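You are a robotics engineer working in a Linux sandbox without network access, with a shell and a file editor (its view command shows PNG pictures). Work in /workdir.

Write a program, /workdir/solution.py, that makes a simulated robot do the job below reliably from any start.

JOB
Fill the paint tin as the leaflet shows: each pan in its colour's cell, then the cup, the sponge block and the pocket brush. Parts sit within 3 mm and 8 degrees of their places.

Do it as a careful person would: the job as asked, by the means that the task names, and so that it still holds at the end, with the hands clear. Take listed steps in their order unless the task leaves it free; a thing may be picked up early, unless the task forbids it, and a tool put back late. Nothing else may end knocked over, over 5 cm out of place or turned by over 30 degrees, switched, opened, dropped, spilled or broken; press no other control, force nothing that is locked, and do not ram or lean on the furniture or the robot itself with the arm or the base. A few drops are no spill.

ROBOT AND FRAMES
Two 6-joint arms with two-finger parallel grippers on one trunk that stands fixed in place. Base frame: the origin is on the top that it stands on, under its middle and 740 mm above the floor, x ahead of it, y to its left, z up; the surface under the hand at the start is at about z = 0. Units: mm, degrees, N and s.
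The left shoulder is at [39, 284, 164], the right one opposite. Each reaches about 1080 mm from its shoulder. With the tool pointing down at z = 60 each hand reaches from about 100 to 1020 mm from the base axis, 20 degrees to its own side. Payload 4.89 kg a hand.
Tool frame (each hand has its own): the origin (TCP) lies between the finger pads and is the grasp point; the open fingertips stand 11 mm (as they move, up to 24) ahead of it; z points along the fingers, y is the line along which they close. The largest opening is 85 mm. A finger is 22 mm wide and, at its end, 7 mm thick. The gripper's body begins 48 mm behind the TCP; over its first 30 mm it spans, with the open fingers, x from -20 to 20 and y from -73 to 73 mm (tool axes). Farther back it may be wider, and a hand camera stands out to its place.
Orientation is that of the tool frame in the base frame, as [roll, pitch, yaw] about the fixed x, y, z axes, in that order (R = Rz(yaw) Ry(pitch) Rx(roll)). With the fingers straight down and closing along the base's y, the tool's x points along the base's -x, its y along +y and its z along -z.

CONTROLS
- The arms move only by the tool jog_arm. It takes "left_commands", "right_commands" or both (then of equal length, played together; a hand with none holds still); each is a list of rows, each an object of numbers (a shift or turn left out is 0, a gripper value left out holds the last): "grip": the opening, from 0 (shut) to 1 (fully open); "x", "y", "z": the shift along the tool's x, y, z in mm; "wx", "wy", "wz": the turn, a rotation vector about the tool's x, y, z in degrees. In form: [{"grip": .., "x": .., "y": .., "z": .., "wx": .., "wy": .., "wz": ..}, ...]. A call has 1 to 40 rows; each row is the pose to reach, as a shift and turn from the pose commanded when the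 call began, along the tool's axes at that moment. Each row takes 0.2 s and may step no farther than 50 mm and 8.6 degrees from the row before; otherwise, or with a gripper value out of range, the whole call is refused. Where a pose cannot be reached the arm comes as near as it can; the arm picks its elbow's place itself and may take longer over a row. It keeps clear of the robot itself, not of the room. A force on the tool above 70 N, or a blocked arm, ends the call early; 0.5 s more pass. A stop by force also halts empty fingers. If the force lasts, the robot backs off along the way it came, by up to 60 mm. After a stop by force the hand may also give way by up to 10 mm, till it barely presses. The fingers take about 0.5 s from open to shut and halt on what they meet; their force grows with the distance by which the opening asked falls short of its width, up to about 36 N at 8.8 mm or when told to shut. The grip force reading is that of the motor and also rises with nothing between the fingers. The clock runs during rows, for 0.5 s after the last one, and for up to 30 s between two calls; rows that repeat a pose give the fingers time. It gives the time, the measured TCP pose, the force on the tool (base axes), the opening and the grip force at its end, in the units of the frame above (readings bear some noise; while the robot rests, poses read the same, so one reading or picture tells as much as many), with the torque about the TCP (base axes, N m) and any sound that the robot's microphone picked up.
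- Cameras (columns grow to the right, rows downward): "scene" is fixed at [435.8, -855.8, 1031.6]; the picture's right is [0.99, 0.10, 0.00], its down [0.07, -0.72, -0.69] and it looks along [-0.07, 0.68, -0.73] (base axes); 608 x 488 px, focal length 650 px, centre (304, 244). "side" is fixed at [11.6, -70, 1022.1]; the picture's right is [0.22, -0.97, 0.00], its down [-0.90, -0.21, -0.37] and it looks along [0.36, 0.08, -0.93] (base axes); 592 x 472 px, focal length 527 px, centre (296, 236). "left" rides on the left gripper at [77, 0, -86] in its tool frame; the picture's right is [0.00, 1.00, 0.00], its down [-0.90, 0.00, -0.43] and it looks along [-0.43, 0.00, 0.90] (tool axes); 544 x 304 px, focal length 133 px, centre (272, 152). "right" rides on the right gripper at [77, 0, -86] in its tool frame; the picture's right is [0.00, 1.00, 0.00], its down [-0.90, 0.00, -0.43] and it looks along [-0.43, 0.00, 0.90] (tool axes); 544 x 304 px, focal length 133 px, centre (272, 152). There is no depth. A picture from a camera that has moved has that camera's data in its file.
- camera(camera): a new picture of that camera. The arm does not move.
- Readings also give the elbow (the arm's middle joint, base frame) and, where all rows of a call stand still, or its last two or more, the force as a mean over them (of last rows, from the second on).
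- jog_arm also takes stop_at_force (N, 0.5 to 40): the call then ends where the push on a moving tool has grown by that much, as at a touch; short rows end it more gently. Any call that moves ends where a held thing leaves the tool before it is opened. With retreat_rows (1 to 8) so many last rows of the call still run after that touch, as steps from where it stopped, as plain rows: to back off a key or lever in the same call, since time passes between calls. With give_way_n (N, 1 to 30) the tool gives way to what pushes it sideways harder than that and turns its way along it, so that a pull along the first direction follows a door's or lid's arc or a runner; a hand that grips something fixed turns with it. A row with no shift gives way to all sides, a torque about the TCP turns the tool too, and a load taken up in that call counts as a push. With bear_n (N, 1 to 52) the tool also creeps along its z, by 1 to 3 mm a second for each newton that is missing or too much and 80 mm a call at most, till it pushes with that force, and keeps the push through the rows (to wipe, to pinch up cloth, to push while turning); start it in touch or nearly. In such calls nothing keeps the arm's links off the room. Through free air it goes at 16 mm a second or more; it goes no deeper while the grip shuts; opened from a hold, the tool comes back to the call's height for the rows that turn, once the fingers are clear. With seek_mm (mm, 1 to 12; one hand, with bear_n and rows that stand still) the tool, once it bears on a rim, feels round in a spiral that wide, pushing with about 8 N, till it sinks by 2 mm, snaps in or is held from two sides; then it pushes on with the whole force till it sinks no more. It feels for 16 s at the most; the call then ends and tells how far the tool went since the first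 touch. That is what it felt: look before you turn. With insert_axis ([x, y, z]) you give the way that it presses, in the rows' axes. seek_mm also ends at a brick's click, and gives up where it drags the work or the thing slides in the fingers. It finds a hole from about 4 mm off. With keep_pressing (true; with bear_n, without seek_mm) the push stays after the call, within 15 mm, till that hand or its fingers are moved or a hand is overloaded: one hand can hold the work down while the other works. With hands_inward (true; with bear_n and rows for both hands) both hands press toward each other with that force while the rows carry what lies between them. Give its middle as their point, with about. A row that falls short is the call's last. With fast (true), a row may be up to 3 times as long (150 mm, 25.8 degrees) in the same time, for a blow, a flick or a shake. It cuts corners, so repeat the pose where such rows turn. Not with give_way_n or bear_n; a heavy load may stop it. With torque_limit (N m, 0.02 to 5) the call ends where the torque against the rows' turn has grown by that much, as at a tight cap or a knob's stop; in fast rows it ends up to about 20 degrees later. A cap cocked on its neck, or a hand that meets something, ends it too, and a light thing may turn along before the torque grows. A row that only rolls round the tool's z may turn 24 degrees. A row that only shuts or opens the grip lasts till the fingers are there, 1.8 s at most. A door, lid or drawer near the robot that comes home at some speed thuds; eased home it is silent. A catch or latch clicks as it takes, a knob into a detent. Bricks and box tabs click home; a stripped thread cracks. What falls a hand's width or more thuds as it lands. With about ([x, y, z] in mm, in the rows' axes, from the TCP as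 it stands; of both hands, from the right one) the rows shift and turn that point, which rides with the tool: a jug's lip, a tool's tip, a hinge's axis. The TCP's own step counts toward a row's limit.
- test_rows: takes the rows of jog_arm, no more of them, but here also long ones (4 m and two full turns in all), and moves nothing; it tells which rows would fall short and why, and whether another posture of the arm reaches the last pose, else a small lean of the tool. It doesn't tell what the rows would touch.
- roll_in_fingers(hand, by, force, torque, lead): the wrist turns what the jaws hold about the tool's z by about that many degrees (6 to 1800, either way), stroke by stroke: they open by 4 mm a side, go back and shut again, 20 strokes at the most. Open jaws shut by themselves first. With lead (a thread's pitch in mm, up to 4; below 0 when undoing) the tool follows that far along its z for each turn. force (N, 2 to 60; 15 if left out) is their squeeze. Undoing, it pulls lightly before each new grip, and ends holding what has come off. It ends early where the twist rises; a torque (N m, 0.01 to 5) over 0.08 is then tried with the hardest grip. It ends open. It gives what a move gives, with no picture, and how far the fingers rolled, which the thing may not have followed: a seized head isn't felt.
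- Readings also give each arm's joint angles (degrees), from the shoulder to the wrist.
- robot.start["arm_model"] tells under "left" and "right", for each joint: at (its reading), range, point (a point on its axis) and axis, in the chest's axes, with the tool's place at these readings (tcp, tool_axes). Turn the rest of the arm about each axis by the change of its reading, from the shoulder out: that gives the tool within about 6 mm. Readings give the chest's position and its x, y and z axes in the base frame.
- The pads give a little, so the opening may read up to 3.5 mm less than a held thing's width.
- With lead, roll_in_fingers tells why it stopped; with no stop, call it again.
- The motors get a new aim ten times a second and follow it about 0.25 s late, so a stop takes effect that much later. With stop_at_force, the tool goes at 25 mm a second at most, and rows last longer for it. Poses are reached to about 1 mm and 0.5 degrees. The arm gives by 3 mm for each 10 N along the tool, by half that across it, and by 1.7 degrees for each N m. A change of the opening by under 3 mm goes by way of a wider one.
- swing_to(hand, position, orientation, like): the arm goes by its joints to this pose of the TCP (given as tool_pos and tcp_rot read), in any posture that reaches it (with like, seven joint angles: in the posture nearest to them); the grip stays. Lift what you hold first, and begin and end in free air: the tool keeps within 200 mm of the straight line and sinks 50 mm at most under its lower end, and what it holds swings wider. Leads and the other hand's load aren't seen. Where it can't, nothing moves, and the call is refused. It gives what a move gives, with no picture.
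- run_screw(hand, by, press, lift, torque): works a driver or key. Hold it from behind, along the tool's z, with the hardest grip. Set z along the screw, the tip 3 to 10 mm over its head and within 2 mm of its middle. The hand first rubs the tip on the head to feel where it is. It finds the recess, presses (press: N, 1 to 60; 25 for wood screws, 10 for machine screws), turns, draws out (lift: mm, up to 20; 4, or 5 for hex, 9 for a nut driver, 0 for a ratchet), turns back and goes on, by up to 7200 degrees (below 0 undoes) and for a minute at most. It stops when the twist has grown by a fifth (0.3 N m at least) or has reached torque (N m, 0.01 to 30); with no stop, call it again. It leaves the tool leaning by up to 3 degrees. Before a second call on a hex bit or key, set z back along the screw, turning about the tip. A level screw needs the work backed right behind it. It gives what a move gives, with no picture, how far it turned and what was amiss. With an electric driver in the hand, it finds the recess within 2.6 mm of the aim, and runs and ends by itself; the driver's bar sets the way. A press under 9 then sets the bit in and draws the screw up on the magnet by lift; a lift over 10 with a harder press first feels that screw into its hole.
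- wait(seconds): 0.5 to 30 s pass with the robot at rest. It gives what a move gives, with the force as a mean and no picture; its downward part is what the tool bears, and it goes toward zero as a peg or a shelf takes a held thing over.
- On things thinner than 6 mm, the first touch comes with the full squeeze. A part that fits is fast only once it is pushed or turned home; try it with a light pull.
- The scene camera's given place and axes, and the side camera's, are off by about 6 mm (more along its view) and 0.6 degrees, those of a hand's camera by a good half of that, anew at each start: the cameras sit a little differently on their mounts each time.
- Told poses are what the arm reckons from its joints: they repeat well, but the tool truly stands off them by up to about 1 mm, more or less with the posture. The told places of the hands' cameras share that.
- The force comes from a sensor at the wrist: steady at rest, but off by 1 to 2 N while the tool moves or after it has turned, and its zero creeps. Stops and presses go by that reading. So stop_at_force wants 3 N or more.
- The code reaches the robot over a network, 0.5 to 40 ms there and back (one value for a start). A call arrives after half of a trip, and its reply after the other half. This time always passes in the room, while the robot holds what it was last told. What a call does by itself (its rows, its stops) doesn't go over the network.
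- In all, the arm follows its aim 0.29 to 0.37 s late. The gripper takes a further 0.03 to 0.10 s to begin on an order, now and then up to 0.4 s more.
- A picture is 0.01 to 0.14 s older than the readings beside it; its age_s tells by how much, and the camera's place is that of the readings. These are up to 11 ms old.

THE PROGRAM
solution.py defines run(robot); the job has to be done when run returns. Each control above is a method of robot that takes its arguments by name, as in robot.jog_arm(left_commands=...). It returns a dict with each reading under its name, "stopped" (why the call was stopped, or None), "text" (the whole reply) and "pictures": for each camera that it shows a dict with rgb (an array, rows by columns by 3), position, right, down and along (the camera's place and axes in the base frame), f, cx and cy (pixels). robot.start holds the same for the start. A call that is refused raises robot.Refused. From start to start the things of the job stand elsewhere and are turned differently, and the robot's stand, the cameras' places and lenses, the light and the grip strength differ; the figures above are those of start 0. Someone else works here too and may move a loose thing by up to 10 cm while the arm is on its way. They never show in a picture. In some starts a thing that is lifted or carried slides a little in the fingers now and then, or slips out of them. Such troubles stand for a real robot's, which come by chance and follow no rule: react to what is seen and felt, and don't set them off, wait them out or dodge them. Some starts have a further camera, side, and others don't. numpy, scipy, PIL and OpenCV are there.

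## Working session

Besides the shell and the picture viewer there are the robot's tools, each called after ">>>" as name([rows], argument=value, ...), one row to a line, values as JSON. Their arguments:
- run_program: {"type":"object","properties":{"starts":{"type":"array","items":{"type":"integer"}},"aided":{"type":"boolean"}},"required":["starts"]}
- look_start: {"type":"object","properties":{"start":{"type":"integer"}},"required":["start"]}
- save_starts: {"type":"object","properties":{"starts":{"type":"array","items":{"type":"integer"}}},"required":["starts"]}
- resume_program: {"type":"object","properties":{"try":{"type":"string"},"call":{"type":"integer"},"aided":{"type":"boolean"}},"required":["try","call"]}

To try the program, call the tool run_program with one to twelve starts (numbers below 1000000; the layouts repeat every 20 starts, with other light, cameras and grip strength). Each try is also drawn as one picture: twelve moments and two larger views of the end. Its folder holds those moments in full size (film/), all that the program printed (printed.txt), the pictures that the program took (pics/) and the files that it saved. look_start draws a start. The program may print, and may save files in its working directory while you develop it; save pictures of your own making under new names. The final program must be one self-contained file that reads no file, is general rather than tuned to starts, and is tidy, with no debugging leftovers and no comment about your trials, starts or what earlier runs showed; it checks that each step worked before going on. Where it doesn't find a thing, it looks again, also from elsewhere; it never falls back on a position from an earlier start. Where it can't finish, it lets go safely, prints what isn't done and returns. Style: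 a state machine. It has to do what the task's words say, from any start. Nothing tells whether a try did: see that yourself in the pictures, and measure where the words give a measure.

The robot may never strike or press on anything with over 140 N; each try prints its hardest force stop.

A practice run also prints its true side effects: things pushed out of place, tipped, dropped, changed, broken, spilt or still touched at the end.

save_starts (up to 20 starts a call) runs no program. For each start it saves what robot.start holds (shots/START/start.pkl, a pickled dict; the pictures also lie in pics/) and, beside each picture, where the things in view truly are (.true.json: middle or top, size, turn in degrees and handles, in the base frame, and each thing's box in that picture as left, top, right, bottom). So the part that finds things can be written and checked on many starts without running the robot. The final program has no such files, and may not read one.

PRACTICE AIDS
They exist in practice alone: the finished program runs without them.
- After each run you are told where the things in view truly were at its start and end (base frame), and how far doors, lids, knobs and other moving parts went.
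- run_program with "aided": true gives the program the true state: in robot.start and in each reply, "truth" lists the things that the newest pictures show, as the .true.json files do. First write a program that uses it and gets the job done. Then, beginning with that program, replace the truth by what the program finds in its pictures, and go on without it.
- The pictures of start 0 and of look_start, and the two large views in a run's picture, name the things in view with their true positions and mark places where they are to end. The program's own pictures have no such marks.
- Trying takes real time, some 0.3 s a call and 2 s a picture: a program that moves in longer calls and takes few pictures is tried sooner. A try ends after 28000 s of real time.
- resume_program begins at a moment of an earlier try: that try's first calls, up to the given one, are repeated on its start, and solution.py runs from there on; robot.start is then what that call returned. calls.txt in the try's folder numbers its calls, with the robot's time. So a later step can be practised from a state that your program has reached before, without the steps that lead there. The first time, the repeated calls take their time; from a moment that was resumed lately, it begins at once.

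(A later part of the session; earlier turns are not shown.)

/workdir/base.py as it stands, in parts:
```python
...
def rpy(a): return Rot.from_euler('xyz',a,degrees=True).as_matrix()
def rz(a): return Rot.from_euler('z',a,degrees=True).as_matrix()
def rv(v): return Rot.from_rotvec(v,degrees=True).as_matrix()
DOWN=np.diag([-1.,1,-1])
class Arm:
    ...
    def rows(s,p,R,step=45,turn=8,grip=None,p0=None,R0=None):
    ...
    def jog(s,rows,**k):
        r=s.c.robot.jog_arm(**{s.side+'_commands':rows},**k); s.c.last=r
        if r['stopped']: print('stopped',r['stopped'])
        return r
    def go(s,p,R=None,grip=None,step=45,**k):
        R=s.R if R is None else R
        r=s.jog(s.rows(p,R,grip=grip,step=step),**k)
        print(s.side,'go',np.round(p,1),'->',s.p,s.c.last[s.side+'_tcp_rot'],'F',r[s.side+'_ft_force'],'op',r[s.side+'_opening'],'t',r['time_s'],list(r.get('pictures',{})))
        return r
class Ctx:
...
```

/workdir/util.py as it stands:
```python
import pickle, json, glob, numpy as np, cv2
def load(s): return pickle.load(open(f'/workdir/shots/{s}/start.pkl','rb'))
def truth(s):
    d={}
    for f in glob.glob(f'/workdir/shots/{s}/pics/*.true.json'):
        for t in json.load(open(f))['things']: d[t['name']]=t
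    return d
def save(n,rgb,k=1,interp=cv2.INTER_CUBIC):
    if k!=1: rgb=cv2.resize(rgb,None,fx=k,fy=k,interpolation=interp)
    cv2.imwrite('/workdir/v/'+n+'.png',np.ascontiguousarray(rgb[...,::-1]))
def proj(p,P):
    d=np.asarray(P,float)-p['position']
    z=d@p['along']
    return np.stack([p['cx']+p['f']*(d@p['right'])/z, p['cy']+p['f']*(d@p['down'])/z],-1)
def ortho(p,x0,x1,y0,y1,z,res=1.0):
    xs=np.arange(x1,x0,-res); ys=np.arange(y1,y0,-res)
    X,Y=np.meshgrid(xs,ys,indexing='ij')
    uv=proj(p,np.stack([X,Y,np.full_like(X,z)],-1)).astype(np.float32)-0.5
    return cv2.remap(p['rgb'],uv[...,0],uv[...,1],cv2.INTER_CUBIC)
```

View /workdir/v/a.png

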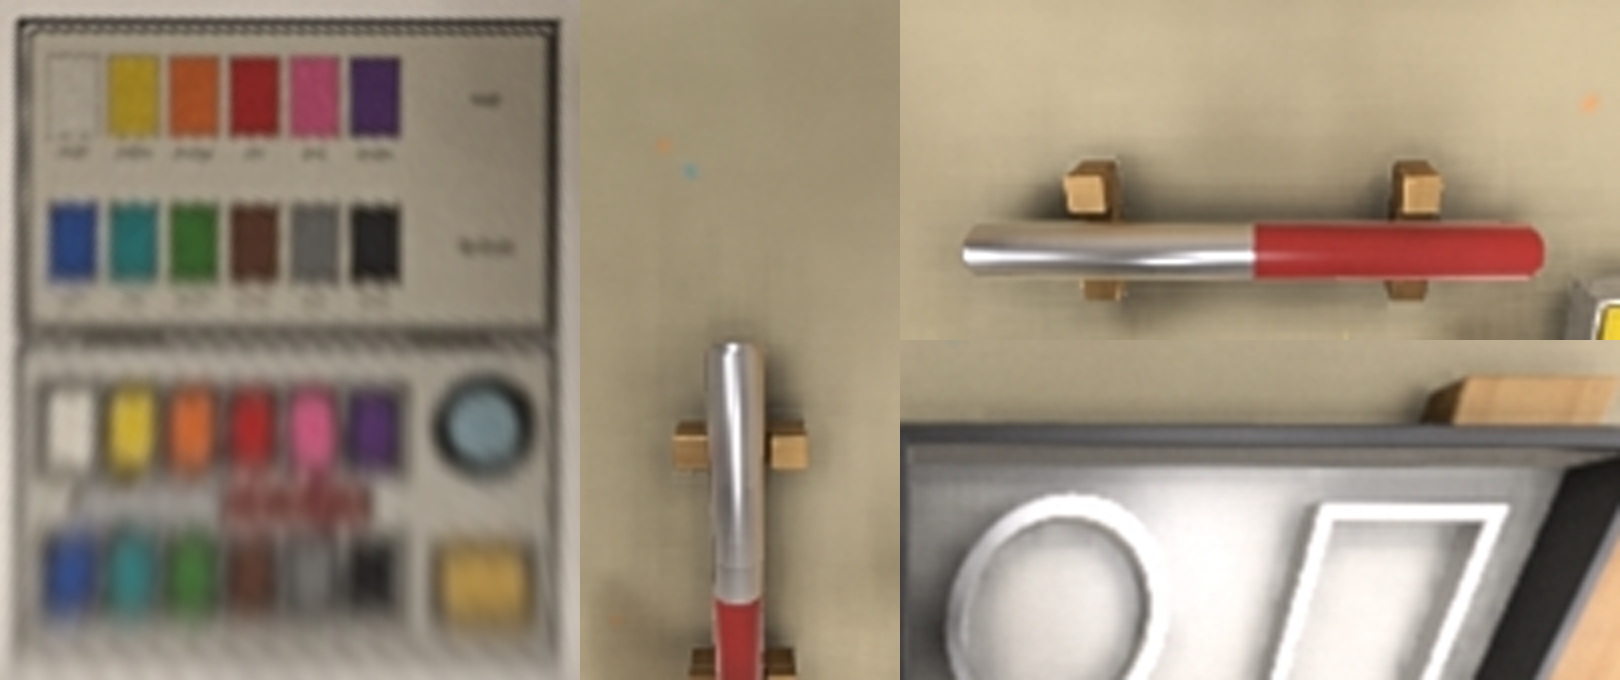

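View /workdir/v/b.png

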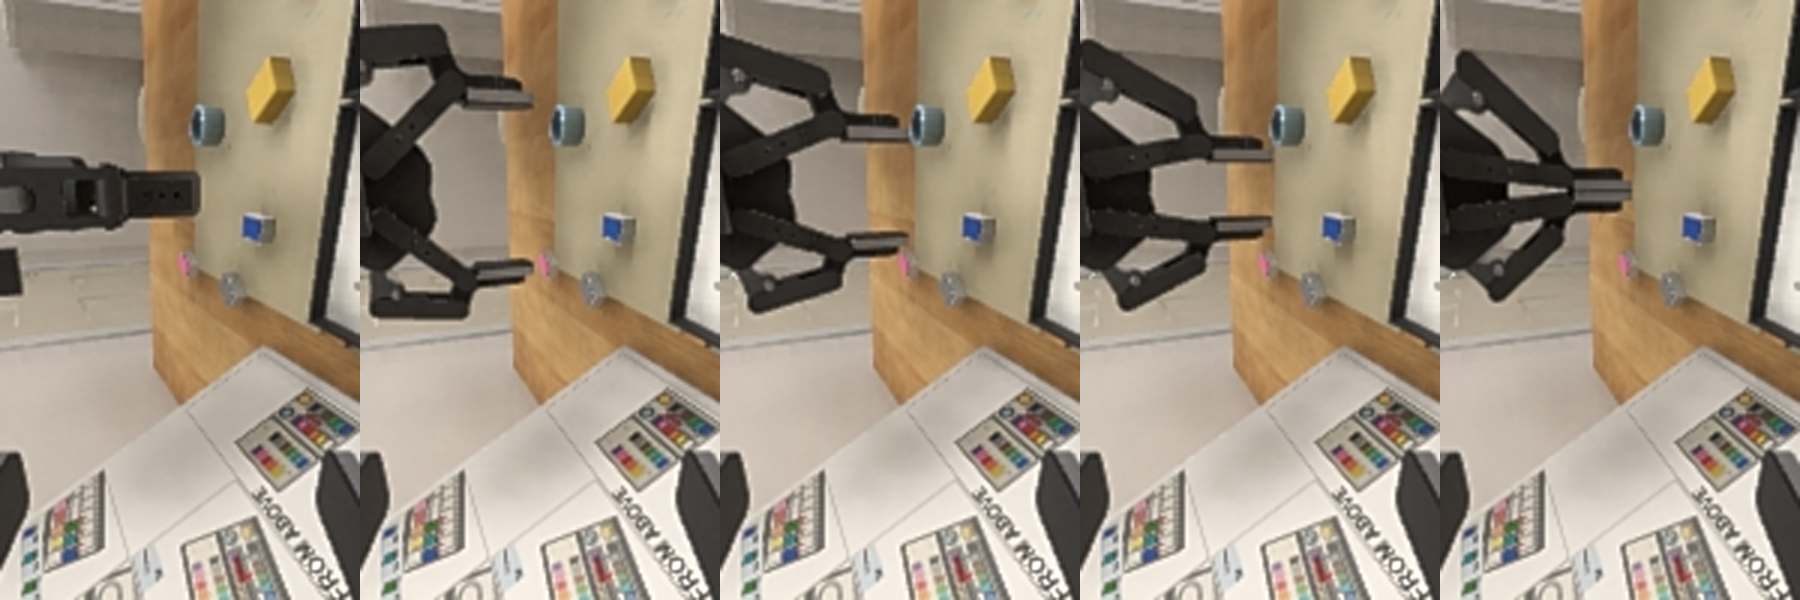

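```bash
cd /workdir; cat > ba.py <<'EOF'
from util import *
from base import *
from scipy.optimize import least_squares
from scipy.ndimage import map_coordinates
L=pickle.load(open('runs/004_start1/log.pkl','rb'))
idx=[i for i,l in enumerate(L) if l['cam']=='right' and l['tag'][0]=='t']
def cam(pic): 
    R=np.stack([pic['right'],pic['down'],pic['along']],1); u,s,vt=np.linalg.svd(R); return u@vt,np.array(pic['position'])
# nominal mount
ms=[]
for i in idx:
    R,p=cam(L[i]['pic']); Rt=rpy(L[i]['read']['right_tcp_rot']); pt=np.array(L[i]['read']['right_tool_pos'])
    ms.append(np.r_[Rt.T@(p-pt),Rot.from_matrix(Rt.T@R).as_rotvec(degrees=True)])
ms=np.array(ms)
def model(g):
    x0,x1,y0,pit,w,h,z,yaw=g
    P=[];N=[]
    for j,x in enumerate((x0,x1)):
        for i in range(6):
            if (j,i)==(0,0): continue
            y=y0-pit*i
            for t in (-.3,-.1,.1,.3):
                for s in (-1,1):
                    P.append([x+t*h,y+s*w/2,z]);N.append([0,s,0])
            for t in (-.25,0,.25):
                for s in (-1,1):
                    P.append([x+s*h/2,y+t*w,z]);N.append([s,0,0])
    P=np.array(P);N=np.array(N,float); c=np.array([291,0,0]); R=rz(yaw)
    return (P-c)@R.T+c,N@R.T
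def pose(x,k):
    R,p=cam(L[idx[k]]['pic']); e=x[18+6*k:24+6*k]
    p=p+R@x[8:11]+e[:3]; R=rv(e[3:])@R@rv(x[11:14]); return R,p
def pr(x,k,P):
    R,p=pose(x,k); d=(P-p)@R; n=d[:,:2]/d[:,2:]; n=n*(1+x[14]*(n**2).sum(1,keepdims=True))
    return n*(133.1+x[15])+[272+x[16],152+x[17]]
def fingermask(rgb):
    m=np.zeros(rgb.shape[:2],np.uint8)
    for poly in ([(228,172),(228,205),(215,304),(60,304),(135,215),(185,205),(208,172)],):
        a=np.array(poly); cv2.fillPoly(m,[a],1); b=a.copy(); b[:,0]=546-b[:,0]; cv2.fillPoly(m,[b],1)
    m[250:,200:340]=1
    return cv2.dilate(m,np.ones((9,9),np.uint8))
if __name__=='__main__':
  print('mount',ms.mean(0),ms.std(0))
  x=np.r_[459,399.3,89.5,25,21,33,11,0,np.zeros(10),np.zeros(6*len(idx))]
  for it,rng in enumerate((4,3,2.5,2,1.5,1.5,1.5)):
    obs=[]
    P,N=model(x[:8])
    for k,i in enumerate(idx):
        im=L[i]['pic']['rgb'].astype(float); fm=fingermask(im)
        u=pr(x,k,P); T=np.cross(N,[0,0,1]); t=pr(x,k,P+T*.1)-u; n=np.stack([t[:,1],-t[:,0]],1); n/=np.linalg.norm(n,axis=1,keepdims=True)
        sc=((pr(x,k,P+N)-u)*n).sum(1); n*=np.sign(sc)[:,None]
        ok=(u[:,0]>5)&(u[:,0]<539)&(u[:,1]>5)&(u[:,1]<299)&(np.abs(sc)>0.6); ok[ok]&=fm[u[ok,1].astype(int),u[ok,0].astype(int)]==0
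        s=np.arange(-rng-.5,rng+.51,.25); q=u[:,None]+n[:,None]*s[None,:,None]-.5
        v=sum(map_coordinates(im[...,c],[q[...,1],q[...,0]],order=3,mode='nearest') for c in range(3))/3
        g=v[:,4:]-v[:,:-4]; ss=s[2:-2]; j=g.argmax(1); ok&=(j>0)&(j<len(ss)-1)&(g.max(1)>15); j=j.clip(1,len(ss)-2); r=np.arange(len(j))
        a,b,c=g[r,j-1],g[r,j],g[r,j+1]; off=ss[j]+.25*.5*(a-c)/(a-2*b+c-1e-9)
        obs.append((ok,(u+n*off[:,None])[ok],n[ok]))
    def res(x):
        P,N=model(x[:8]); o=[((pr(x,k,P[ok])-m)*n).sum(1)/.25 for k,(ok,m,n) in enumerate(obs)]
        e=x[18:].reshape(-1,6)
        return np.concatenate(o+[(e[:,:3]/(.4 if it>1 else .1)).ravel(),(e[:,3:]/(.06 if it>1 else .02)).ravel(),x[14:18]/(np.array([.01,1,1,1])*(1 if it>2 else .01))])
    r=least_squares(res,x,loss='soft_l1',max_nfev=8,x_scale='jac'); x=r.x
    print(it,np.round(x[:18],3),'rms',np.sqrt(np.mean(r.fun**2))*.25,len(r.fun))
  for k,i in enumerate(idx): print(i,L[i]['tag'],obs[k][0].sum(),np.round(x[18+6*k:24+6*k],2))
  np.save('ba.npy',x)
EOF
time python3 ba.py
```

```text
mount [ 7.66558466e+01 -6.27578225e-02 -8.57005294e+01 -2.00099951e+01
 -1.99683712e+01  8.83873188e+01] [0.54266649 0.4331825  0.18658539 0.05354066 0.05371184 0.03804616]
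0 [ 4.58147e+02  3.98475e+02  8.94620e+01  2.48970e+01  2.10630e+01
  3.32860e+01  1.13680e+01 -1.60000e-02 -1.41000e-01 -6.30000e-01
 -1.96000e-01  1.85000e-01 -1.17000e-01 -7.80000e-02  0.00000e+00
 -5.00000e-03  6.00000e-03  2.40000e-02] rms 0.8150397208696856 1403
1 [ 4.58122e+02  3.98360e+02  8.94490e+01  2.48710e+01  2.10650e+01
  3.34090e+01  1.13730e+01 -2.60000e-02 -1.24000e-01 -7.43000e-01
 -2.90000e-01  1.90000e-01 -1.20000e-01 -9.60000e-02  0.00000e+00
 -1.70000e-02  1.00000e-03  3.40000e-02] rms 0.5878087266981167 1560
2 [ 4.58136e+02  3.98347e+02  8.94400e+01  2.48540e+01  2.10740e+01
  3.34310e+01  1.13830e+01 -3.00000e-02 -1.17000e-01 -7.94000e-01
 -3.22000e-01  1.81000e-01 -1.22000e-01 -1.07000e-01  0.00000e+00
 -1.10000e-02 -0.00000e+00  4.00000e-03] rms 0.30786165133223176 1641
3 [ 4.56636e+02  3.97450e+02  8.85470e+01  2.45890e+01  2.08460e+01
  3.30620e+01  1.24260e+01 -6.00000e-02 -6.30000e-02 -1.89800e+00
  6.10000e-01 -6.10000e-02 -2.55000e-01 -1.06000e-01  2.00000e-03
 -1.07500e+00  1.80000e-02  6.70000e-02] rms 0.27216297409932183 1647
4 [ 4.55987e+02  3.97000e+02  8.82690e+01  2.45030e+01  2.07700e+01
  3.29760e+01  1.26370e+01 -3.30000e-02 -1.10000e-02 -2.11600e+00
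  8.29000e-01 -5.40000e-02 -2.61000e-01 -1.34000e-01  2.00000e-03
 -1.09400e+00  1.90000e-02 -4.30000e-02] rms 0.24256458566113343 1656
5 [ 4.54442e+02  3.95988e+02  8.74620e+01  2.42880e+01  2.05870e+01
  3.26770e+01  1.31040e+01 -7.30000e-02 -1.36000e-01 -2.74500e+00
  1.32300e+00 -4.10000e-02 -2.73000e-01 -9.00000e-02  2.00000e-03
 -1.08200e+00 -7.00000e-03 -1.36000e-01] rms 0.23536559495347814 1665
6 [ 4.54450e+02  3.95934e+02  8.74530e+01  2.42830e+01  2.05700e+01
  3.26680e+01  1.31140e+01 -7.60000e-02 -1.47000e-01 -2.76500e+00
  1.32300e+00 -3.90000e-02 -2.74000e-01 -8.60000e-02  2.00000e-03
 -1.10600e+00  6.00000e-03 -1.07000e-01] rms 0.24518367174083805 1800
0 t0 136 [ 0.62  0.39 -0.08  0.01 -0.04 -0.  ]
1 t0 109 [-0.02  0.69  0.16  0.02 -0.   -0.01]
2 t0 73 [-0.34  0.68  0.05 -0.02  0.01  0.06]
3 t0 59 [-0.6  -0.21 -0.12  0.    0.02  0.01]
4 t0 63 [ 0.    0.43  0.11  0.01 -0.01  0.02]
5 t0 48 [ 0.    0.3   0.13  0.01 -0.01  0.01]
6 t90 64 [ 1.2  -0.73 -0.19 -0.03  0.01 -0.09]
7 t90 89 [ 0.92 -0.6  -0.01 -0.02 -0.01 -0.  ]
8 t90 9 [ 0.18 -1.23 -0.12  0.   -0.02  0.04]
9 t90 68 [-0.03 -0.76  0.14 -0.03 -0.03 -0.02]
10 t90 134 [ 0.35 -0.15 -0.03 -0.04 -0.02  0.1 ]
11 t160 109 [ 0.75  0.54 -0.16 -0.    0.08 -0.02]
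12 t160 15 [ 0.    0.76 -0.12  0.    0.    0.01]
13 t160 136 [ 0.86  0.54 -0.01  0.01 -0.08 -0.01]
17 tilt 32 [ 0.    0.39 -0.5   0.    0.02  0.02]
18 tilt 0 [-0.  0.  0.  0.  0.  0.]
19 tilt 84 [-0.12  0.68 -0.08  0.04 -0.01 -0.01]
20 tilt 88 [ 0.    0.15  0.45  0.01  0.01 -0.02]
21 t-90 58 [ 0.99 -2.65 -0.47 -0.02 -0.1   0.01]
22 t-90 60 [ 0.79 -2.15 -0.38 -0.03  0.02 -0.03]
23 t-90 20 [-0.36 -1.89  0.13 -0.04  0.   -0.03]
24 t-90 50 [-0.35 -2.69  0.09 -0.03 -0.   -0.03]
25 t-90 154 [-0.4   1.59  0.31 -0.01  0.    0.05]
real	0m8.695s
user	0m11.716s
sys	0m0.157s
```

```bash
cd /workdir; cat > ba2.py <<'EOF'
from ba import *
# coarse shifts per view
g=np.array([459,399.3,89.5,25,21,33,11,0.])
cols=np.array([[240,240,235],[250,215,40],[250,130,40],[215,30,30],[235,100,160],[100,50,150],[50,120,225],[30,180,185],[70,165,50],[140,75,40],[150,152,158],[35,35,38]],float)
T=np.full((120,170,3),235.,np.float32); 
for k in range(12):
    x=g[k//6]; y=g[2]-25*(k%6); r=485-x; c=110-y
    T[int(round(r-16.5)):int(round(r+16.5)),int(round(c-10.5)):int(round(c+10.5))]=cols[k]
sh=[]
for k,i in enumerate(idx):
    p=dict(L[i]['pic']); o=ortho(p,350,500,-75,125,11,1).astype(np.float32)
    p['rgb']=(1-fingermask(p['rgb']))*np.uint8(255); m=(ortho(p,350,500,-75,125,11,1)>250).astype(np.float32)
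    best=None;S=np.zeros((31,31))
    for a in range(31):
        for b in range(31):
            w=m[a:a+120,b:b+170]>0; A=o[a:a+120,b:b+170][w]; B=T[w]
            S[a,b]=np.corrcoef(A.ravel(),B.ravel())[0,1] if w.sum()>500 else 0
    a,b=np.unravel_index(S.argmax(),S.shape); print(i,L[i]['tag'],15-a,15-b,round(S.max(),2),int(m.sum()))
EOF
python3 ba2.py
```

```text
0 t0 -1 0 0.88 25268
1 t0 1 -1 0.88 21030
2 t0 2 -1 0.79 17262
3 t0 3 2 0.76 16989
4 t0 4 0 0.72 13504
5 t0 0 0 0.86 24837
6 t90 -7 7 0.9 19691
7 t90 -4 5 0.85 20529
8 t90 -2 8 0.9 5241
9 t90 -2 6 0.89 14052
10 t90 -2 3 0.85 22787
11 t160 -8 -1 0.88 27939
12 t160 -2 0 0.79 7532
13 t160 -8 -2 0.86 28890
17 tilt 10 0 0.49 21328
18 tilt -4 15 nan 1625
19 tilt 2 1 0.87 23431
20 tilt 1 0 0.82 21021
21 t-90 -5 -8 0.87 24697
22 t-90 -2 -7 0.85 25504
23 t-90 1 -12 0.63 12688
24 t-90 1 -8 0.84 20987
25 t-90 2 -5 0.86 24328
numpy/lib/_function_base_impl.py:3065: RuntimeWarning: invalid value encountered in divide
  c /= stddev[:, None]
numpy/lib/_function_base_impl.py:3066: RuntimeWarning: invalid value encountered in divide
  c /= stddev[None, :]
```

```bash
cd /workdir; cat > ba2.py <<'EOF'
from ba import *
import ba
SH={0:(-1,0),1:(1,-1),2:(2,-1),3:(3,2),4:(4,0),5:(0,0),6:(-7,7),7:(-4,5),8:(-2,8),9:(-2,6),10:(-2,3),11:(-8,-1),12:(-2,0),13:(-8,-2),17:(3,0),18:(0,0),19:(2,1),20:(1,0),21:(-5,-8),22:(-2,-7),23:(1,-7),24:(1,-8),25:(2,-5)}
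def observe(x,rng):
    obs=[]
    P,N=model(x[:8])
    for k,i in enumerate(idx):
        im=L[i]['pic']['rgb'].astype(float); fm=fingermask(im)
        u=pr(x,k,P); T=np.cross(N,[0,0,1]); t=pr(x,k,P+T*.1)-u; n=np.stack([t[:,1],-t[:,0]],1); n/=np.linalg.norm(n,axis=1,keepdims=True)
        sc=((pr(x,k,P+N)-u)*n).sum(1); n*=np.sign(sc)[:,None]
        ok=(u[:,0]>5)&(u[:,0]<539)&(u[:,1]>5)&(u[:,1]<299)&(np.abs(sc)>0.6); ok[ok]&=fm[u[ok,1].astype(int),u[ok,0].astype(int)]==0
        s=np.arange(-rng-.5,rng+.51,.25); q=u[:,None]+n[:,None]*s[None,:,None]-.5
        v=map_coordinates(im.mean(2),[q[...,1],q[...,0]],order=3,mode='nearest')
        g=v[:,4:]-v[:,:-4]; ss=s[2:-2]; j=g.argmax(1); ok&=(j>0)&(j<len(ss)-1)&(g.max(1)>15); j=j.clip(1,len(ss)-2); r=np.arange(len(j))
        a,b,c=g[r,j-1],g[r,j],g[r,j+1]; off=ss[j]+.25*.5*(a-c)/(a-2*b+c-1e-9)
        obs.append((ok,(u+n*off[:,None])[ok],n[ok]))
    return obs
x=np.r_[459,399.3,89.5,25,21,33,11,0,np.zeros(10),np.zeros(6*len(idx))]
# mount from coarse shifts
P0=np.array([[430,27,11.]])
def r0(v):
    y=x.copy(); y[8:11]=v[:3]; o=[]
    for k,i in enumerate(idx):
        if i in(17,18): continue
        P=model(x[:8])[0]; u=pr(x,k,P); ok=(u[:,1]>0)&(u[:,1]<200); c=P[ok].mean(0,keepdims=True)
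        o.append((pr(y,k,c+[v[3],v[4],0])-pr(x,k,c+[*SH[i],0])).ravel())
    return np.concatenate(o)
v=least_squares(r0,np.zeros(5),loss='soft_l1').x; print(v); x[8:11]=v[:3]; x[:2]+=v[3]; x[2]+=v[4]
for it,rng in enumerate((3,2.5,2,1.5,1.5,1.5)):
    obs=observe(x,rng)
    def res(x):
        P,N=model(x[:8]); o=[((pr(x,k,P[ok])-m)*n).sum(1)/.25 for k,(ok,m,n) in enumerate(obs)]
        e=x[18:].reshape(-1,6)
        return np.concatenate(o+[(e[:,:3]/(.4 if it>0 else .1)).ravel(),(e[:,3:]/(.08 if it>0 else .02)).ravel(),x[14:18]/(np.array([.01,1,1,1])*(1 if it>3 else .001))])
    r=least_squares(res,x,loss='soft_l1',max_nfev=15,x_scale='jac'); x=r.x
    print(it,np.round(x[:18],3).tolist(),'rms',np.sqrt(np.mean(r.fun**2))*.25,len(r.fun))
    if it==3: np.save('ba.npy',x)
for k,i in enumerate(idx): print(i,L[i]['tag'],obs[k][0].sum(),np.round(x[18+6*k:24+6*k],2))
EOF
python3 ba2.py
```

```text
/workdir/ba2.py:25: RuntimeWarning: Mean of empty slice.
  P=model(x[:8])[0]; u=pr(x,k,P); ok=(u[:,1]>0)&(u[:,1]<200); c=P[ok].mean(0,keepdims=True)
numpy/_core/_methods.py:136: RuntimeWarning: invalid value encountered in divide
  ret = um.true_divide(
Traceback (most recent call last):
  File "/workdir/ba2.py", line 28, in <module>
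    v=least_squares(r0,np.zeros(5),loss='soft_l1').x; print(v); x[8:11]=v[:3]; x[:2]+=v[3]; x[2]+=v[4]
      ~~~~~~~~~~~~~^^^^^^^^^^^^^^^^^^^^^^^^^^^^^^^
ValueError: Residuals are not finite in the initial point.
```

```bash
cd /workdir; sed -i 's/if i in(17,18): continue/if i in(17,18,23,4): continue/; s/(u\[:,1\]<200)/(u[:,1]<240)/' ba2.py; python3 ba2.py
```

```text
[-1.23561936 -4.08535546  4.56958372 -6.07660452 -1.88192914]
0 [453.312, 394.99, 86.593, 24.185, 20.51, 32.568, 10.681, -0.064, -0.926, -4.662, 2.905, -0.119, -0.096, -0.093, 0.0, -0.0, -0.0, 0.0] rms 0.29135774492903627 1947
1 [452.601, 394.634, 85.659, 24.02, 20.371, 32.338, 13.005, 0.064, -0.568, -4.374, 1.599, -0.346, -0.219, -0.216, 0.0, -0.0, -0.0, 0.0] rms 0.22419236062166584 2083
2 [452.615, 394.642, 85.665, 24.022, 20.371, 32.342, 12.99, 0.06, -0.568, -4.373, 1.594, -0.344, -0.219, -0.209, 0.0, -0.0, -0.0, 0.0] rms 0.22371626691883756 2105
3 [452.615, 394.642, 85.665, 24.022, 20.371, 32.342, 12.993, 0.06, -0.568, -4.373, 1.591, -0.344, -0.219, -0.209, 0.0, -0.0, -0.0, 0.0] rms 0.22375827027091266 2105
4 [452.579, 394.704, 85.622, 24.006, 20.352, 32.289, 12.954, 0.043, -0.559, -3.998, 2.169, -0.214, -0.211, -0.192, 0.002, -0.617, 0.047, 0.032] rms 0.22112141731585658 2105
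5 [452.579, 394.704, 85.619, 24.006, 20.352, 32.289, 12.945, 0.044, -0.563, -4.002, 2.171, -0.215, -0.211, -0.193, 0.002, -0.612, 0.043, 0.034] rms 0.22097136430563527 2106
0 t0 136 [ 0.09  0.14 -0.02  0.02 -0.04 -0.01]
1 t0 109 [-0.12  0.07  0.2   0.    0.   -0.02]
2 t0 73 [ 0.01 -0.04  0.06 -0.1  -0.    0.05]
3 t0 59 [-0.1  -0.19 -0.1   0.    0.01  0.  ]
4 t0 63 [-0.    0.02  0.04 -0.01 -0.02  0.  ]
5 t0 66 [ 0.18  0.01 -0.12 -0.02 -0.01 -0.01]
6 t90 72 [ 0.08  0.29 -0.17 -0.01  0.01  0.02]
7 t90 89 [ 0.01 -0.11  0.11 -0.04  0.    0.03]
8 t90 7 [ 0.01 -0.17 -0.04 -0.02 -0.01 -0.02]
9 t90 68 [-0.23 -0.07  0.19 -0.04 -0.04 -0.  ]
10 t90 134 [ 0.01 -0.05  0.07 -0.11 -0.05  0.13]
11 t160 154 [-0.04  0.08 -0.13 -0.08  0.05  0.03]
12 t160 28 [ 0.2   0.14 -0.04  0.01 -0.01 -0.03]
13 t160 154 [-0.03 -0.05 -0.15 -0.08  0.05  0.03]
17 tilt 33 [-0.    0.05 -0.03 -0.   -0.    0.  ]
18 tilt 0 [-0.  0.  0.  0.  0.  0.]
19 tilt 85 [-0.17  0.07 -0.08  0.03 -0.01 -0.02]
20 tilt 89 [ 0.1   0.06  0.12  0.    0.01 -0.04]
21 t-90 103 [ 0.09 -0.16 -0.31 -0.04  0.02 -0.03]
22 t-90 133 [ 0.28  0.22 -0.06 -0.02  0.03 -0.06]
23 t-90 46 [-0.07 -0.1   0.01 -0.01 -0.   -0.02]
24 t-90 109 [-0.13 -0.03  0.13 -0.03 -0.03 -0.04]
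25 t-90 154 [-0.11 -0.15  0.36  0.02 -0.02  0.03]
```

```bash
cd /workdir; cat > ba3.py <<'EOF'
from ba import *
x=np.load('ba.npy')
def cal(i):
    if i in idx: R,p=pose(x,idx.index(i))
    else:
        R,p=cam(L[i]['pic']); p=p+R@x[8:11]; R=R@rv(x[11:14])
    return dict(L[i]['pic'],position=p,right=R[:,0],down=R[:,1],along=R[:,2])
EOF
python3 -c "
from ba3 import *
ims=[]
for i in (3,2,9,24,12,4):
    p=cal(i); o=ortho(p,222,360,-115,115,18,0.25)
    o=(255*(o/255.)**2).astype(np.uint8)
    c=p['position']; cv2.putText(o,'%d %s'%(i,np.round(c)),(10,20),0,.6,(255,0,0),2)
    ims.append(o)
save('a',np.vstack([np.hstack(ims[k:k+2]) for k in (0,2,4)]))
"
```

```text
(no output)
```

View /workdir/v/a.png

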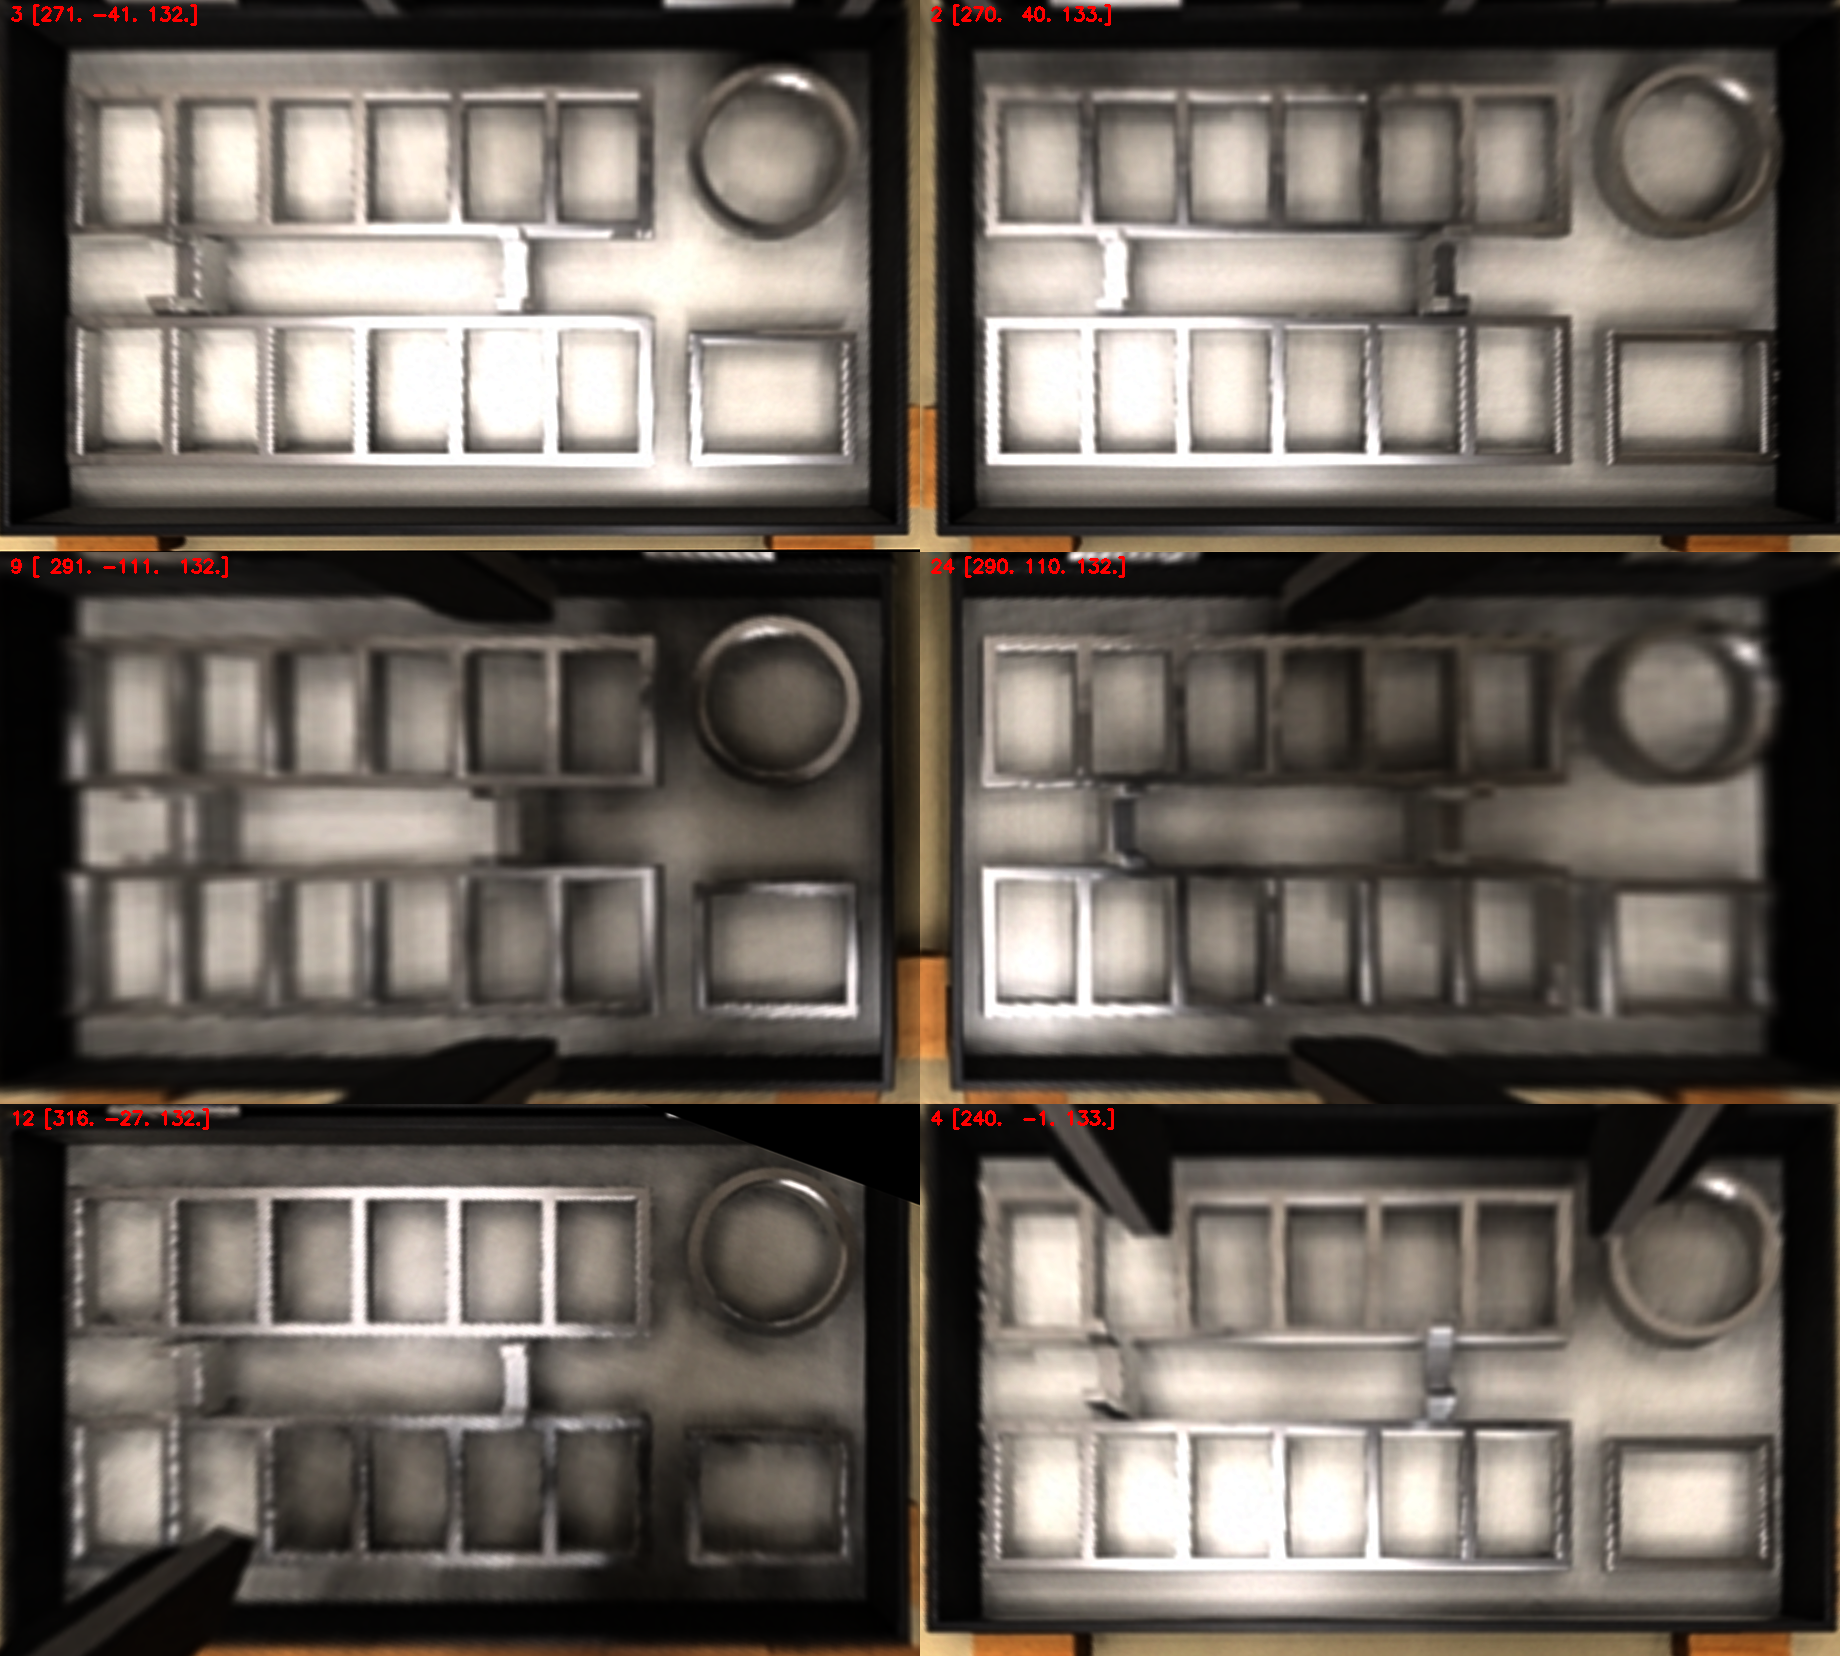

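```bash
cd /workdir; cat > ba4.py <<'EOF'
from ba3 import *
views=[cal(i) for i in idx]
for v in views: v['g']=v['rgb'].astype(float).mean(2); v['fm']=fingermask(v['rgb'])
def fit(name,mod,g,rngs=(2,1.5,1.2,1,1),thr=8):
    g=np.array(g,float)
    for rng in rngs:
        P,T=mod(g); obs=[]
        for v in views:
            u=proj(v,P); t=proj(v,P+T*.1)-u; n=np.stack([t[:,1],-t[:,0]],1); n/=np.linalg.norm(n,axis=1,keepdims=True)
            N=np.cross(T,[0,0,1]); sc=np.abs(((proj(v,P+N)-u)*n).sum(1))
            ok=(u[:,0]>5)&(u[:,0]<539)&(u[:,1]>5)&(u[:,1]<299)&(sc>0.8); ok[ok]&=v['fm'][u[ok,1].astype(int),u[ok,0].astype(int)]==0
            s=np.arange(-rng-.5,rng+.51,.25); s=s-s.mean(); q=u[:,None]+n[:,None]*s[None,:,None]-.5
            w=map_coordinates(v['g'],[q[...,1],q[...,0]],order=3,mode='nearest')
            gr=np.abs(w[:,4:]-w[:,:-4]); ss=s[2:-2]; j=gr.argmax(1); ok&=(j>0)&(j<len(ss)-1)&(gr.max(1)>thr); j=j.clip(1,len(ss)-2); r=np.arange(len(j))
            a,b,c=gr[r,j-1],gr[r,j],gr[r,j+1]; off=ss[j]+.25*.5*(a-c)/(a-2*b+c-1e-9)
            obs.append((ok,(u+n*off[:,None])[ok],n[ok]))
        def res(g):
            P,T=mod(g); return np.concatenate([((proj(v,P[ok])-m)*n).sum(1)/.25 for v,(ok,m,n) in zip(views,obs)])
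        r=least_squares(res,g,loss='cauchy'); g=r.x
    print(name,np.round(g,2).tolist(),len(r.fun),np.median(np.abs(r.fun))*.25)
    return g
def rect(x,y,a,b,z,n=6):
    P=[];T=[]
    for t in np.linspace(-.35,.35,n):
        for s in(-1,1):
            P+=[[x+t*a,y+s*b/2,z],[x+s*a/2,y+t*b,z]];T+=[[1,0,0],[0,1,0]]
    return np.array(P),np.array(T,float)
def cat(l): return np.concatenate([a for a,b in l]),np.concatenate([b for a,b in l])
def circ(x,y,r,z):
    a=np.linspace(0,2*np.pi,40,endpoint=False); return np.stack([x+r*np.cos(a),y+r*np.sin(a),z+0*a],1),np.stack([-np.sin(a),np.cos(a),0*a],1)
if __name__=='__main__':
  for z in (17.5,19,20):
    fit('cells x0 x1 y0 pitch a b z',lambda g:cat([rect(g[j],g[2]-g[3]*i,g[4],g[5],g[6]) for j in (0,1) for i in range(6)]),[319.7,262,85.6,24,32,21,z])
    fit('ring x y ri ro z',lambda g:cat([circ(g[0],g[1],g[2],g[4]),circ(g[0],g[1],g[3],g[4])]),[322,-79,18,21,z+1])
    fit('sponge x y a b t z',lambda g:cat([rect(g[0],g[1],g[2],g[3],g[5],10),rect(g[0],g[1],g[2]+2*g[4],g[3]+2*g[4],g[5],10)]),[261,-79,28,36,2.5,z])
  fit('rim x0 x1 y b z',lambda g:(lambda P,T:(P[P[:,0]<g[0]+62],T[P[:,0]<g[0]+62]))(*rect(g[0],g[1],126,g[2],g[3],20)),[291,0,216,28])
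  fit('all x y a b z',lambda g:rect(g[0],g[1],g[2],g[3],g[4],30),[355,0,254,216,28])
EOF
python3 ba4.py
cat base.py > solution.py; cat >> solution.py <<'EOF'
def run(robot):
    c=Ctx(robot)
    A=c.R; B=c.L
    R=rz(90)@DOWN
    A.go([450,-200,330],DOWN)
    B.go([400,400,330],DOWN)
    A.go([400,0,150],DOWN)
    A.go([291,0,100],R,grip=0)
    def probe(tag,x,y,z0,z1,R,g):
        A.jog(A.rows([x,y,z0+25],R,grip=g)); A.jog(A.rows([x,y,z0],R)); 
        c.last=robot.wait(seconds=.5); f0=np.array(c.last['right_ft_force']); p0=A.p
        r=robot.jog_arm(right_commands=A.rows([x,y,z1],R,step=1),stop_at_force=3); c.last=r
        p1=A.p; f1=np.array(c.last['right_ft_force'])
        c.last=robot.wait(seconds=.5)
        print(tag,'op',c.last['right_opening'],p0,p1,np.round(f1-f0,1),A.p,np.round(np.array(c.last['right_ft_force'])-f0,1),r['stopped'],r['time_s'])
        A.jog(A.rows(A.p+[0,0,25],R))
    probe('floor',291,25,50,25,R,0)
    probe('cellfloor',320,26,55,25,R,0)
    probe('cellwall',262,-10,55,25,R,0)
    probe('cradle',291,66,62,30,R,0)
    probe('cradle2',291,-14,62,30,R,0)
    probe('post',303,-14,62,30,R,0)
    probe('ring',322,-60,58,30,R,0)
    probe('spongewall',261,-60,58,30,R,0)
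    probe('rim',229,0,64,30,R,0)
    probe('lid',425,-70,50,25,R,0)
    for g in (0,.14,.22,.35,.42,.5,.6,1):
        probe('mat',400,-260,44,10,R,g)
    probe('table',180,-60,35,10,R,0)
    A.go([400,-200,200],DOWN)
EOF
```

```text
cells x0 x1 y0 pitch a b z [320.46, 262.43, 85.78, 24.04, 31.47, 20.48, 16.89] 2902 0.2618026909424378
ring x y ri ro z [322.8, -78.39, 18.36, 21.3, 18.3] 766 0.2270734530402283
sponge x y a b t z [260.79, -78.32, 27.79, 35.91, 2.85, 17.19] 725 0.2593140339100672
cells x0 x1 y0 pitch a b z [320.46, 262.43, 85.78, 24.04, 31.47, 20.48, 16.89] 2902 0.26179369041510325
ring x y ri ro z [322.8, -78.39, 18.36, 21.3, 18.3] 767 0.22717962425755694
sponge x y a b t z [260.78, -78.33, 27.8, 35.9, 2.84, 17.2] 719 0.2635325093678225
cells x0 x1 y0 pitch a b z [320.46, 262.43, 85.78, 24.04, 31.47, 20.48, 16.89] 2902 0.26179999620383465
ring x y ri ro z [322.23, -79.06, 18.79, 20.95, 20.07] 390 0.3626807016110729
sponge x y a b t z [260.75, -78.34, 27.8, 35.92, 2.82, 17.25] 733 0.282937202215032
rim x0 x1 y b z [291.02, 0.26, 215.26, 28.56] 133 0.19816476974371783
all x y a b z [354.35, -0.39, 252.63, 216.24, 28.45] 280 0.21259098533639093
```

>>> run_program(starts=[1])

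```text
start 1: the program ran to its end; ended at 177 s after 119 calls; force stops 0; side effects: none; picture: runs/005_start1/film.png
truly, at the start (base frame, mm): white paint pan middle [268.0, -170.0, 17.0], turned -120.0 degrees; yellow paint pan middle [479.0, 282.0, 17.0], turned -174.0 degrees; orange paint pan middle [193.0, -161.0, 10.0], turned 10.0 degrees; red paint pan middle [359.0, 140.0, 17.0], turned -8.0 degrees; pink paint pan middle [491.0, -358.0, 17.0], turned -24.0 degrees; purple paint pan middle [531.0, 277.0, 8.0], turned -126.0 degrees; blue paint pan middle [431.0, -198.0, 17.0], turned -2.0 degrees; teal paint pan middle [393.0, 189.0, 17.0], turned -32.0 degrees; green paint pan middle [239.0, -241.0, 17.0], turned 12.0 degrees; brown paint pan middle [426.0, 399.0, 8.0], turned 143.0 degrees; grey paint pan middle [493.0, -238.0, 17.0], turned -38.0 degrees; black paint pan middle [317.0, 165.0, 17.0], turned -63.0 degrees; small water cup middle [350.0, -301.0, 20.0], turned -21.0 degrees; sponge block middle [338.0, -194.0, 18.0], turned 120.0 degrees; pocket brush middle [390.0, 309.0, 23.0], turned 90.0 degrees; leaflet middle [621.0, 24.0, 133.0], turned -87.0 degrees
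truly, at the end (base frame, mm): white paint pan middle [268.0, -170.0, 17.0], turned -120.0 degrees; yellow paint pan middle [479.0, 282.0, 17.0], turned -174.0 degrees; orange paint pan middle [193.0, -161.0, 10.0], turned 10.0 degrees; red paint pan middle [359.0, 140.0, 17.0], turned -8.0 degrees; pink paint pan middle [491.0, -358.0, 17.0], turned -24.0 degrees; purple paint pan middle [531.0, 277.0, 8.0], turned -126.0 degrees; blue paint pan middle [431.0, -198.0, 17.0], turned -2.0 degrees; teal paint pan middle [393.0, 189.0, 17.0], turned -32.0 degrees; green paint pan middle [239.0, -241.0, 17.0], turned 12.0 degrees; brown paint pan middle [426.0, 399.0, 8.0], turned 143.0 degrees; grey paint pan middle [493.0, -238.0, 17.0], turned -38.0 degrees; black paint pan middle [317.0, 165.0, 17.0], turned -63.0 degrees; small water cup middle [350.0, -301.0, 20.0], turned -21.0 degrees; sponge block middle [320.0, -174.0, 18.0], turned 126.0 degrees; pocket brush middle [390.0, 309.0, 23.0], turned 90.0 degrees; paint tin lid middle [419.0, 0.0, 13.0], turned to 180.0 degrees (shut 0.0, open 180.0)
truly, parts that move: paint tin lid turns from 0 (shut) to 180 (open) degrees: 180 at the start, 180 to 180 on the way, 180 at the end
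t hand): the force on the tool changed by as much as was asked; the commanded pose now lies on the row's line, as far along as the tool got 101.6
mat op 12.0 [ 399.9 -260.4   44.1] [ 400.6 -260.2   33.3] [0.9 0.7 0.8] [ 400.6 -260.2   33.3] [0.8 0.7 0.7] stopped in row 14 (right hand): the force on the tool changed by as much as was asked; the commanded pose now lies on the row's line, as far along as the tool got 110.0
mat op 18.8 [ 399.8 -259.8   43.6] [ 400.7 -259.7   33.1] [-0.5  0.4  0.1] [ 400.7 -259.7   33.1] [-0.6  0.5  0.2] stopped in row 13 (right hand): the force on the tool changed by as much as was asked; the commanded pose now lies on the row's line, as far along as the tool got 117.7
mat op 30.0 [ 399.8 -260.6   43.9] [ 400.2 -260.3   32.4] [1.  0.2 0.2] [ 400.2 -260.3   32.4] [0.9 0.3 0.1] stopped in row 14 (right hand): the force on the tool changed by as much as was asked; the commanded pose now lies on the row's line, as far along as the tool got 125.6
mat op 36.0 [ 400.1 -259.9   44.1] [ 400.8 -259.9   32. ] [-0.8  1.3 -0.1] [ 400.8 -259.9   32. ] [-0.9  1.2 -0.5] stopped in row 15 (right hand): the force on the tool changed by as much as was asked; the commanded pose now lies on the row's line, as far along as the tool got 134.2
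mat op 42.8 [ 400.5 -260.5   44.1] [ 399.9 -260.    31. ] [ 0.6 -1.   0. ] [ 399.9 -260.    31.1] [ 0.4 -0.9 -0.4] stopped in row 16 (right hand): the force on the tool changed by as much as was asked; the commanded pose now lies on the row's line, as far along as the tool got 143.1
mat op 50.8 [ 399.9 -259.1   44.3] [ 399.9 -260.1   29.8] [-1.1  0.5  1.2] [ 400.  -260.1   29.8] [-1.   0.7  1.1] stopped in row 17 (right hand): the force on the tool changed by as much as was asked; the commanded pose now lies on the row's line, as far along as the tool got 152.1
mat op 85.2 [ 399.  -260.5   44.1] [ 401.  -259.6   19.7] [-0.2 -0.3  1.1] [ 401.  -259.6   19.7] [-0.2 -0.2  1.2] stopped in row 28 (right hand): the force on the tool changed by as much as was asked; the commanded pose now lies on the row's line, as far along as the tool got 162.8
table op 0.0 [180.  -59.7  35.9] [180.2 -59.6  23.9] [0.1 0.4 0.8] [180.2 -59.6  23.9] [0.1 0.4 0.5] stopped in row 14 (right hand): the force on the tool changed by as much as was asked; the commanded pose now lies on the row's line, as far along as the tool got 171.8
right go [ 400 -200  200] -> [ 400.  -201.   200.9] [179.9, 0.0, 179.7] F [0.1, 0.7, 1.4] op 0.0 t 176.7 []
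```

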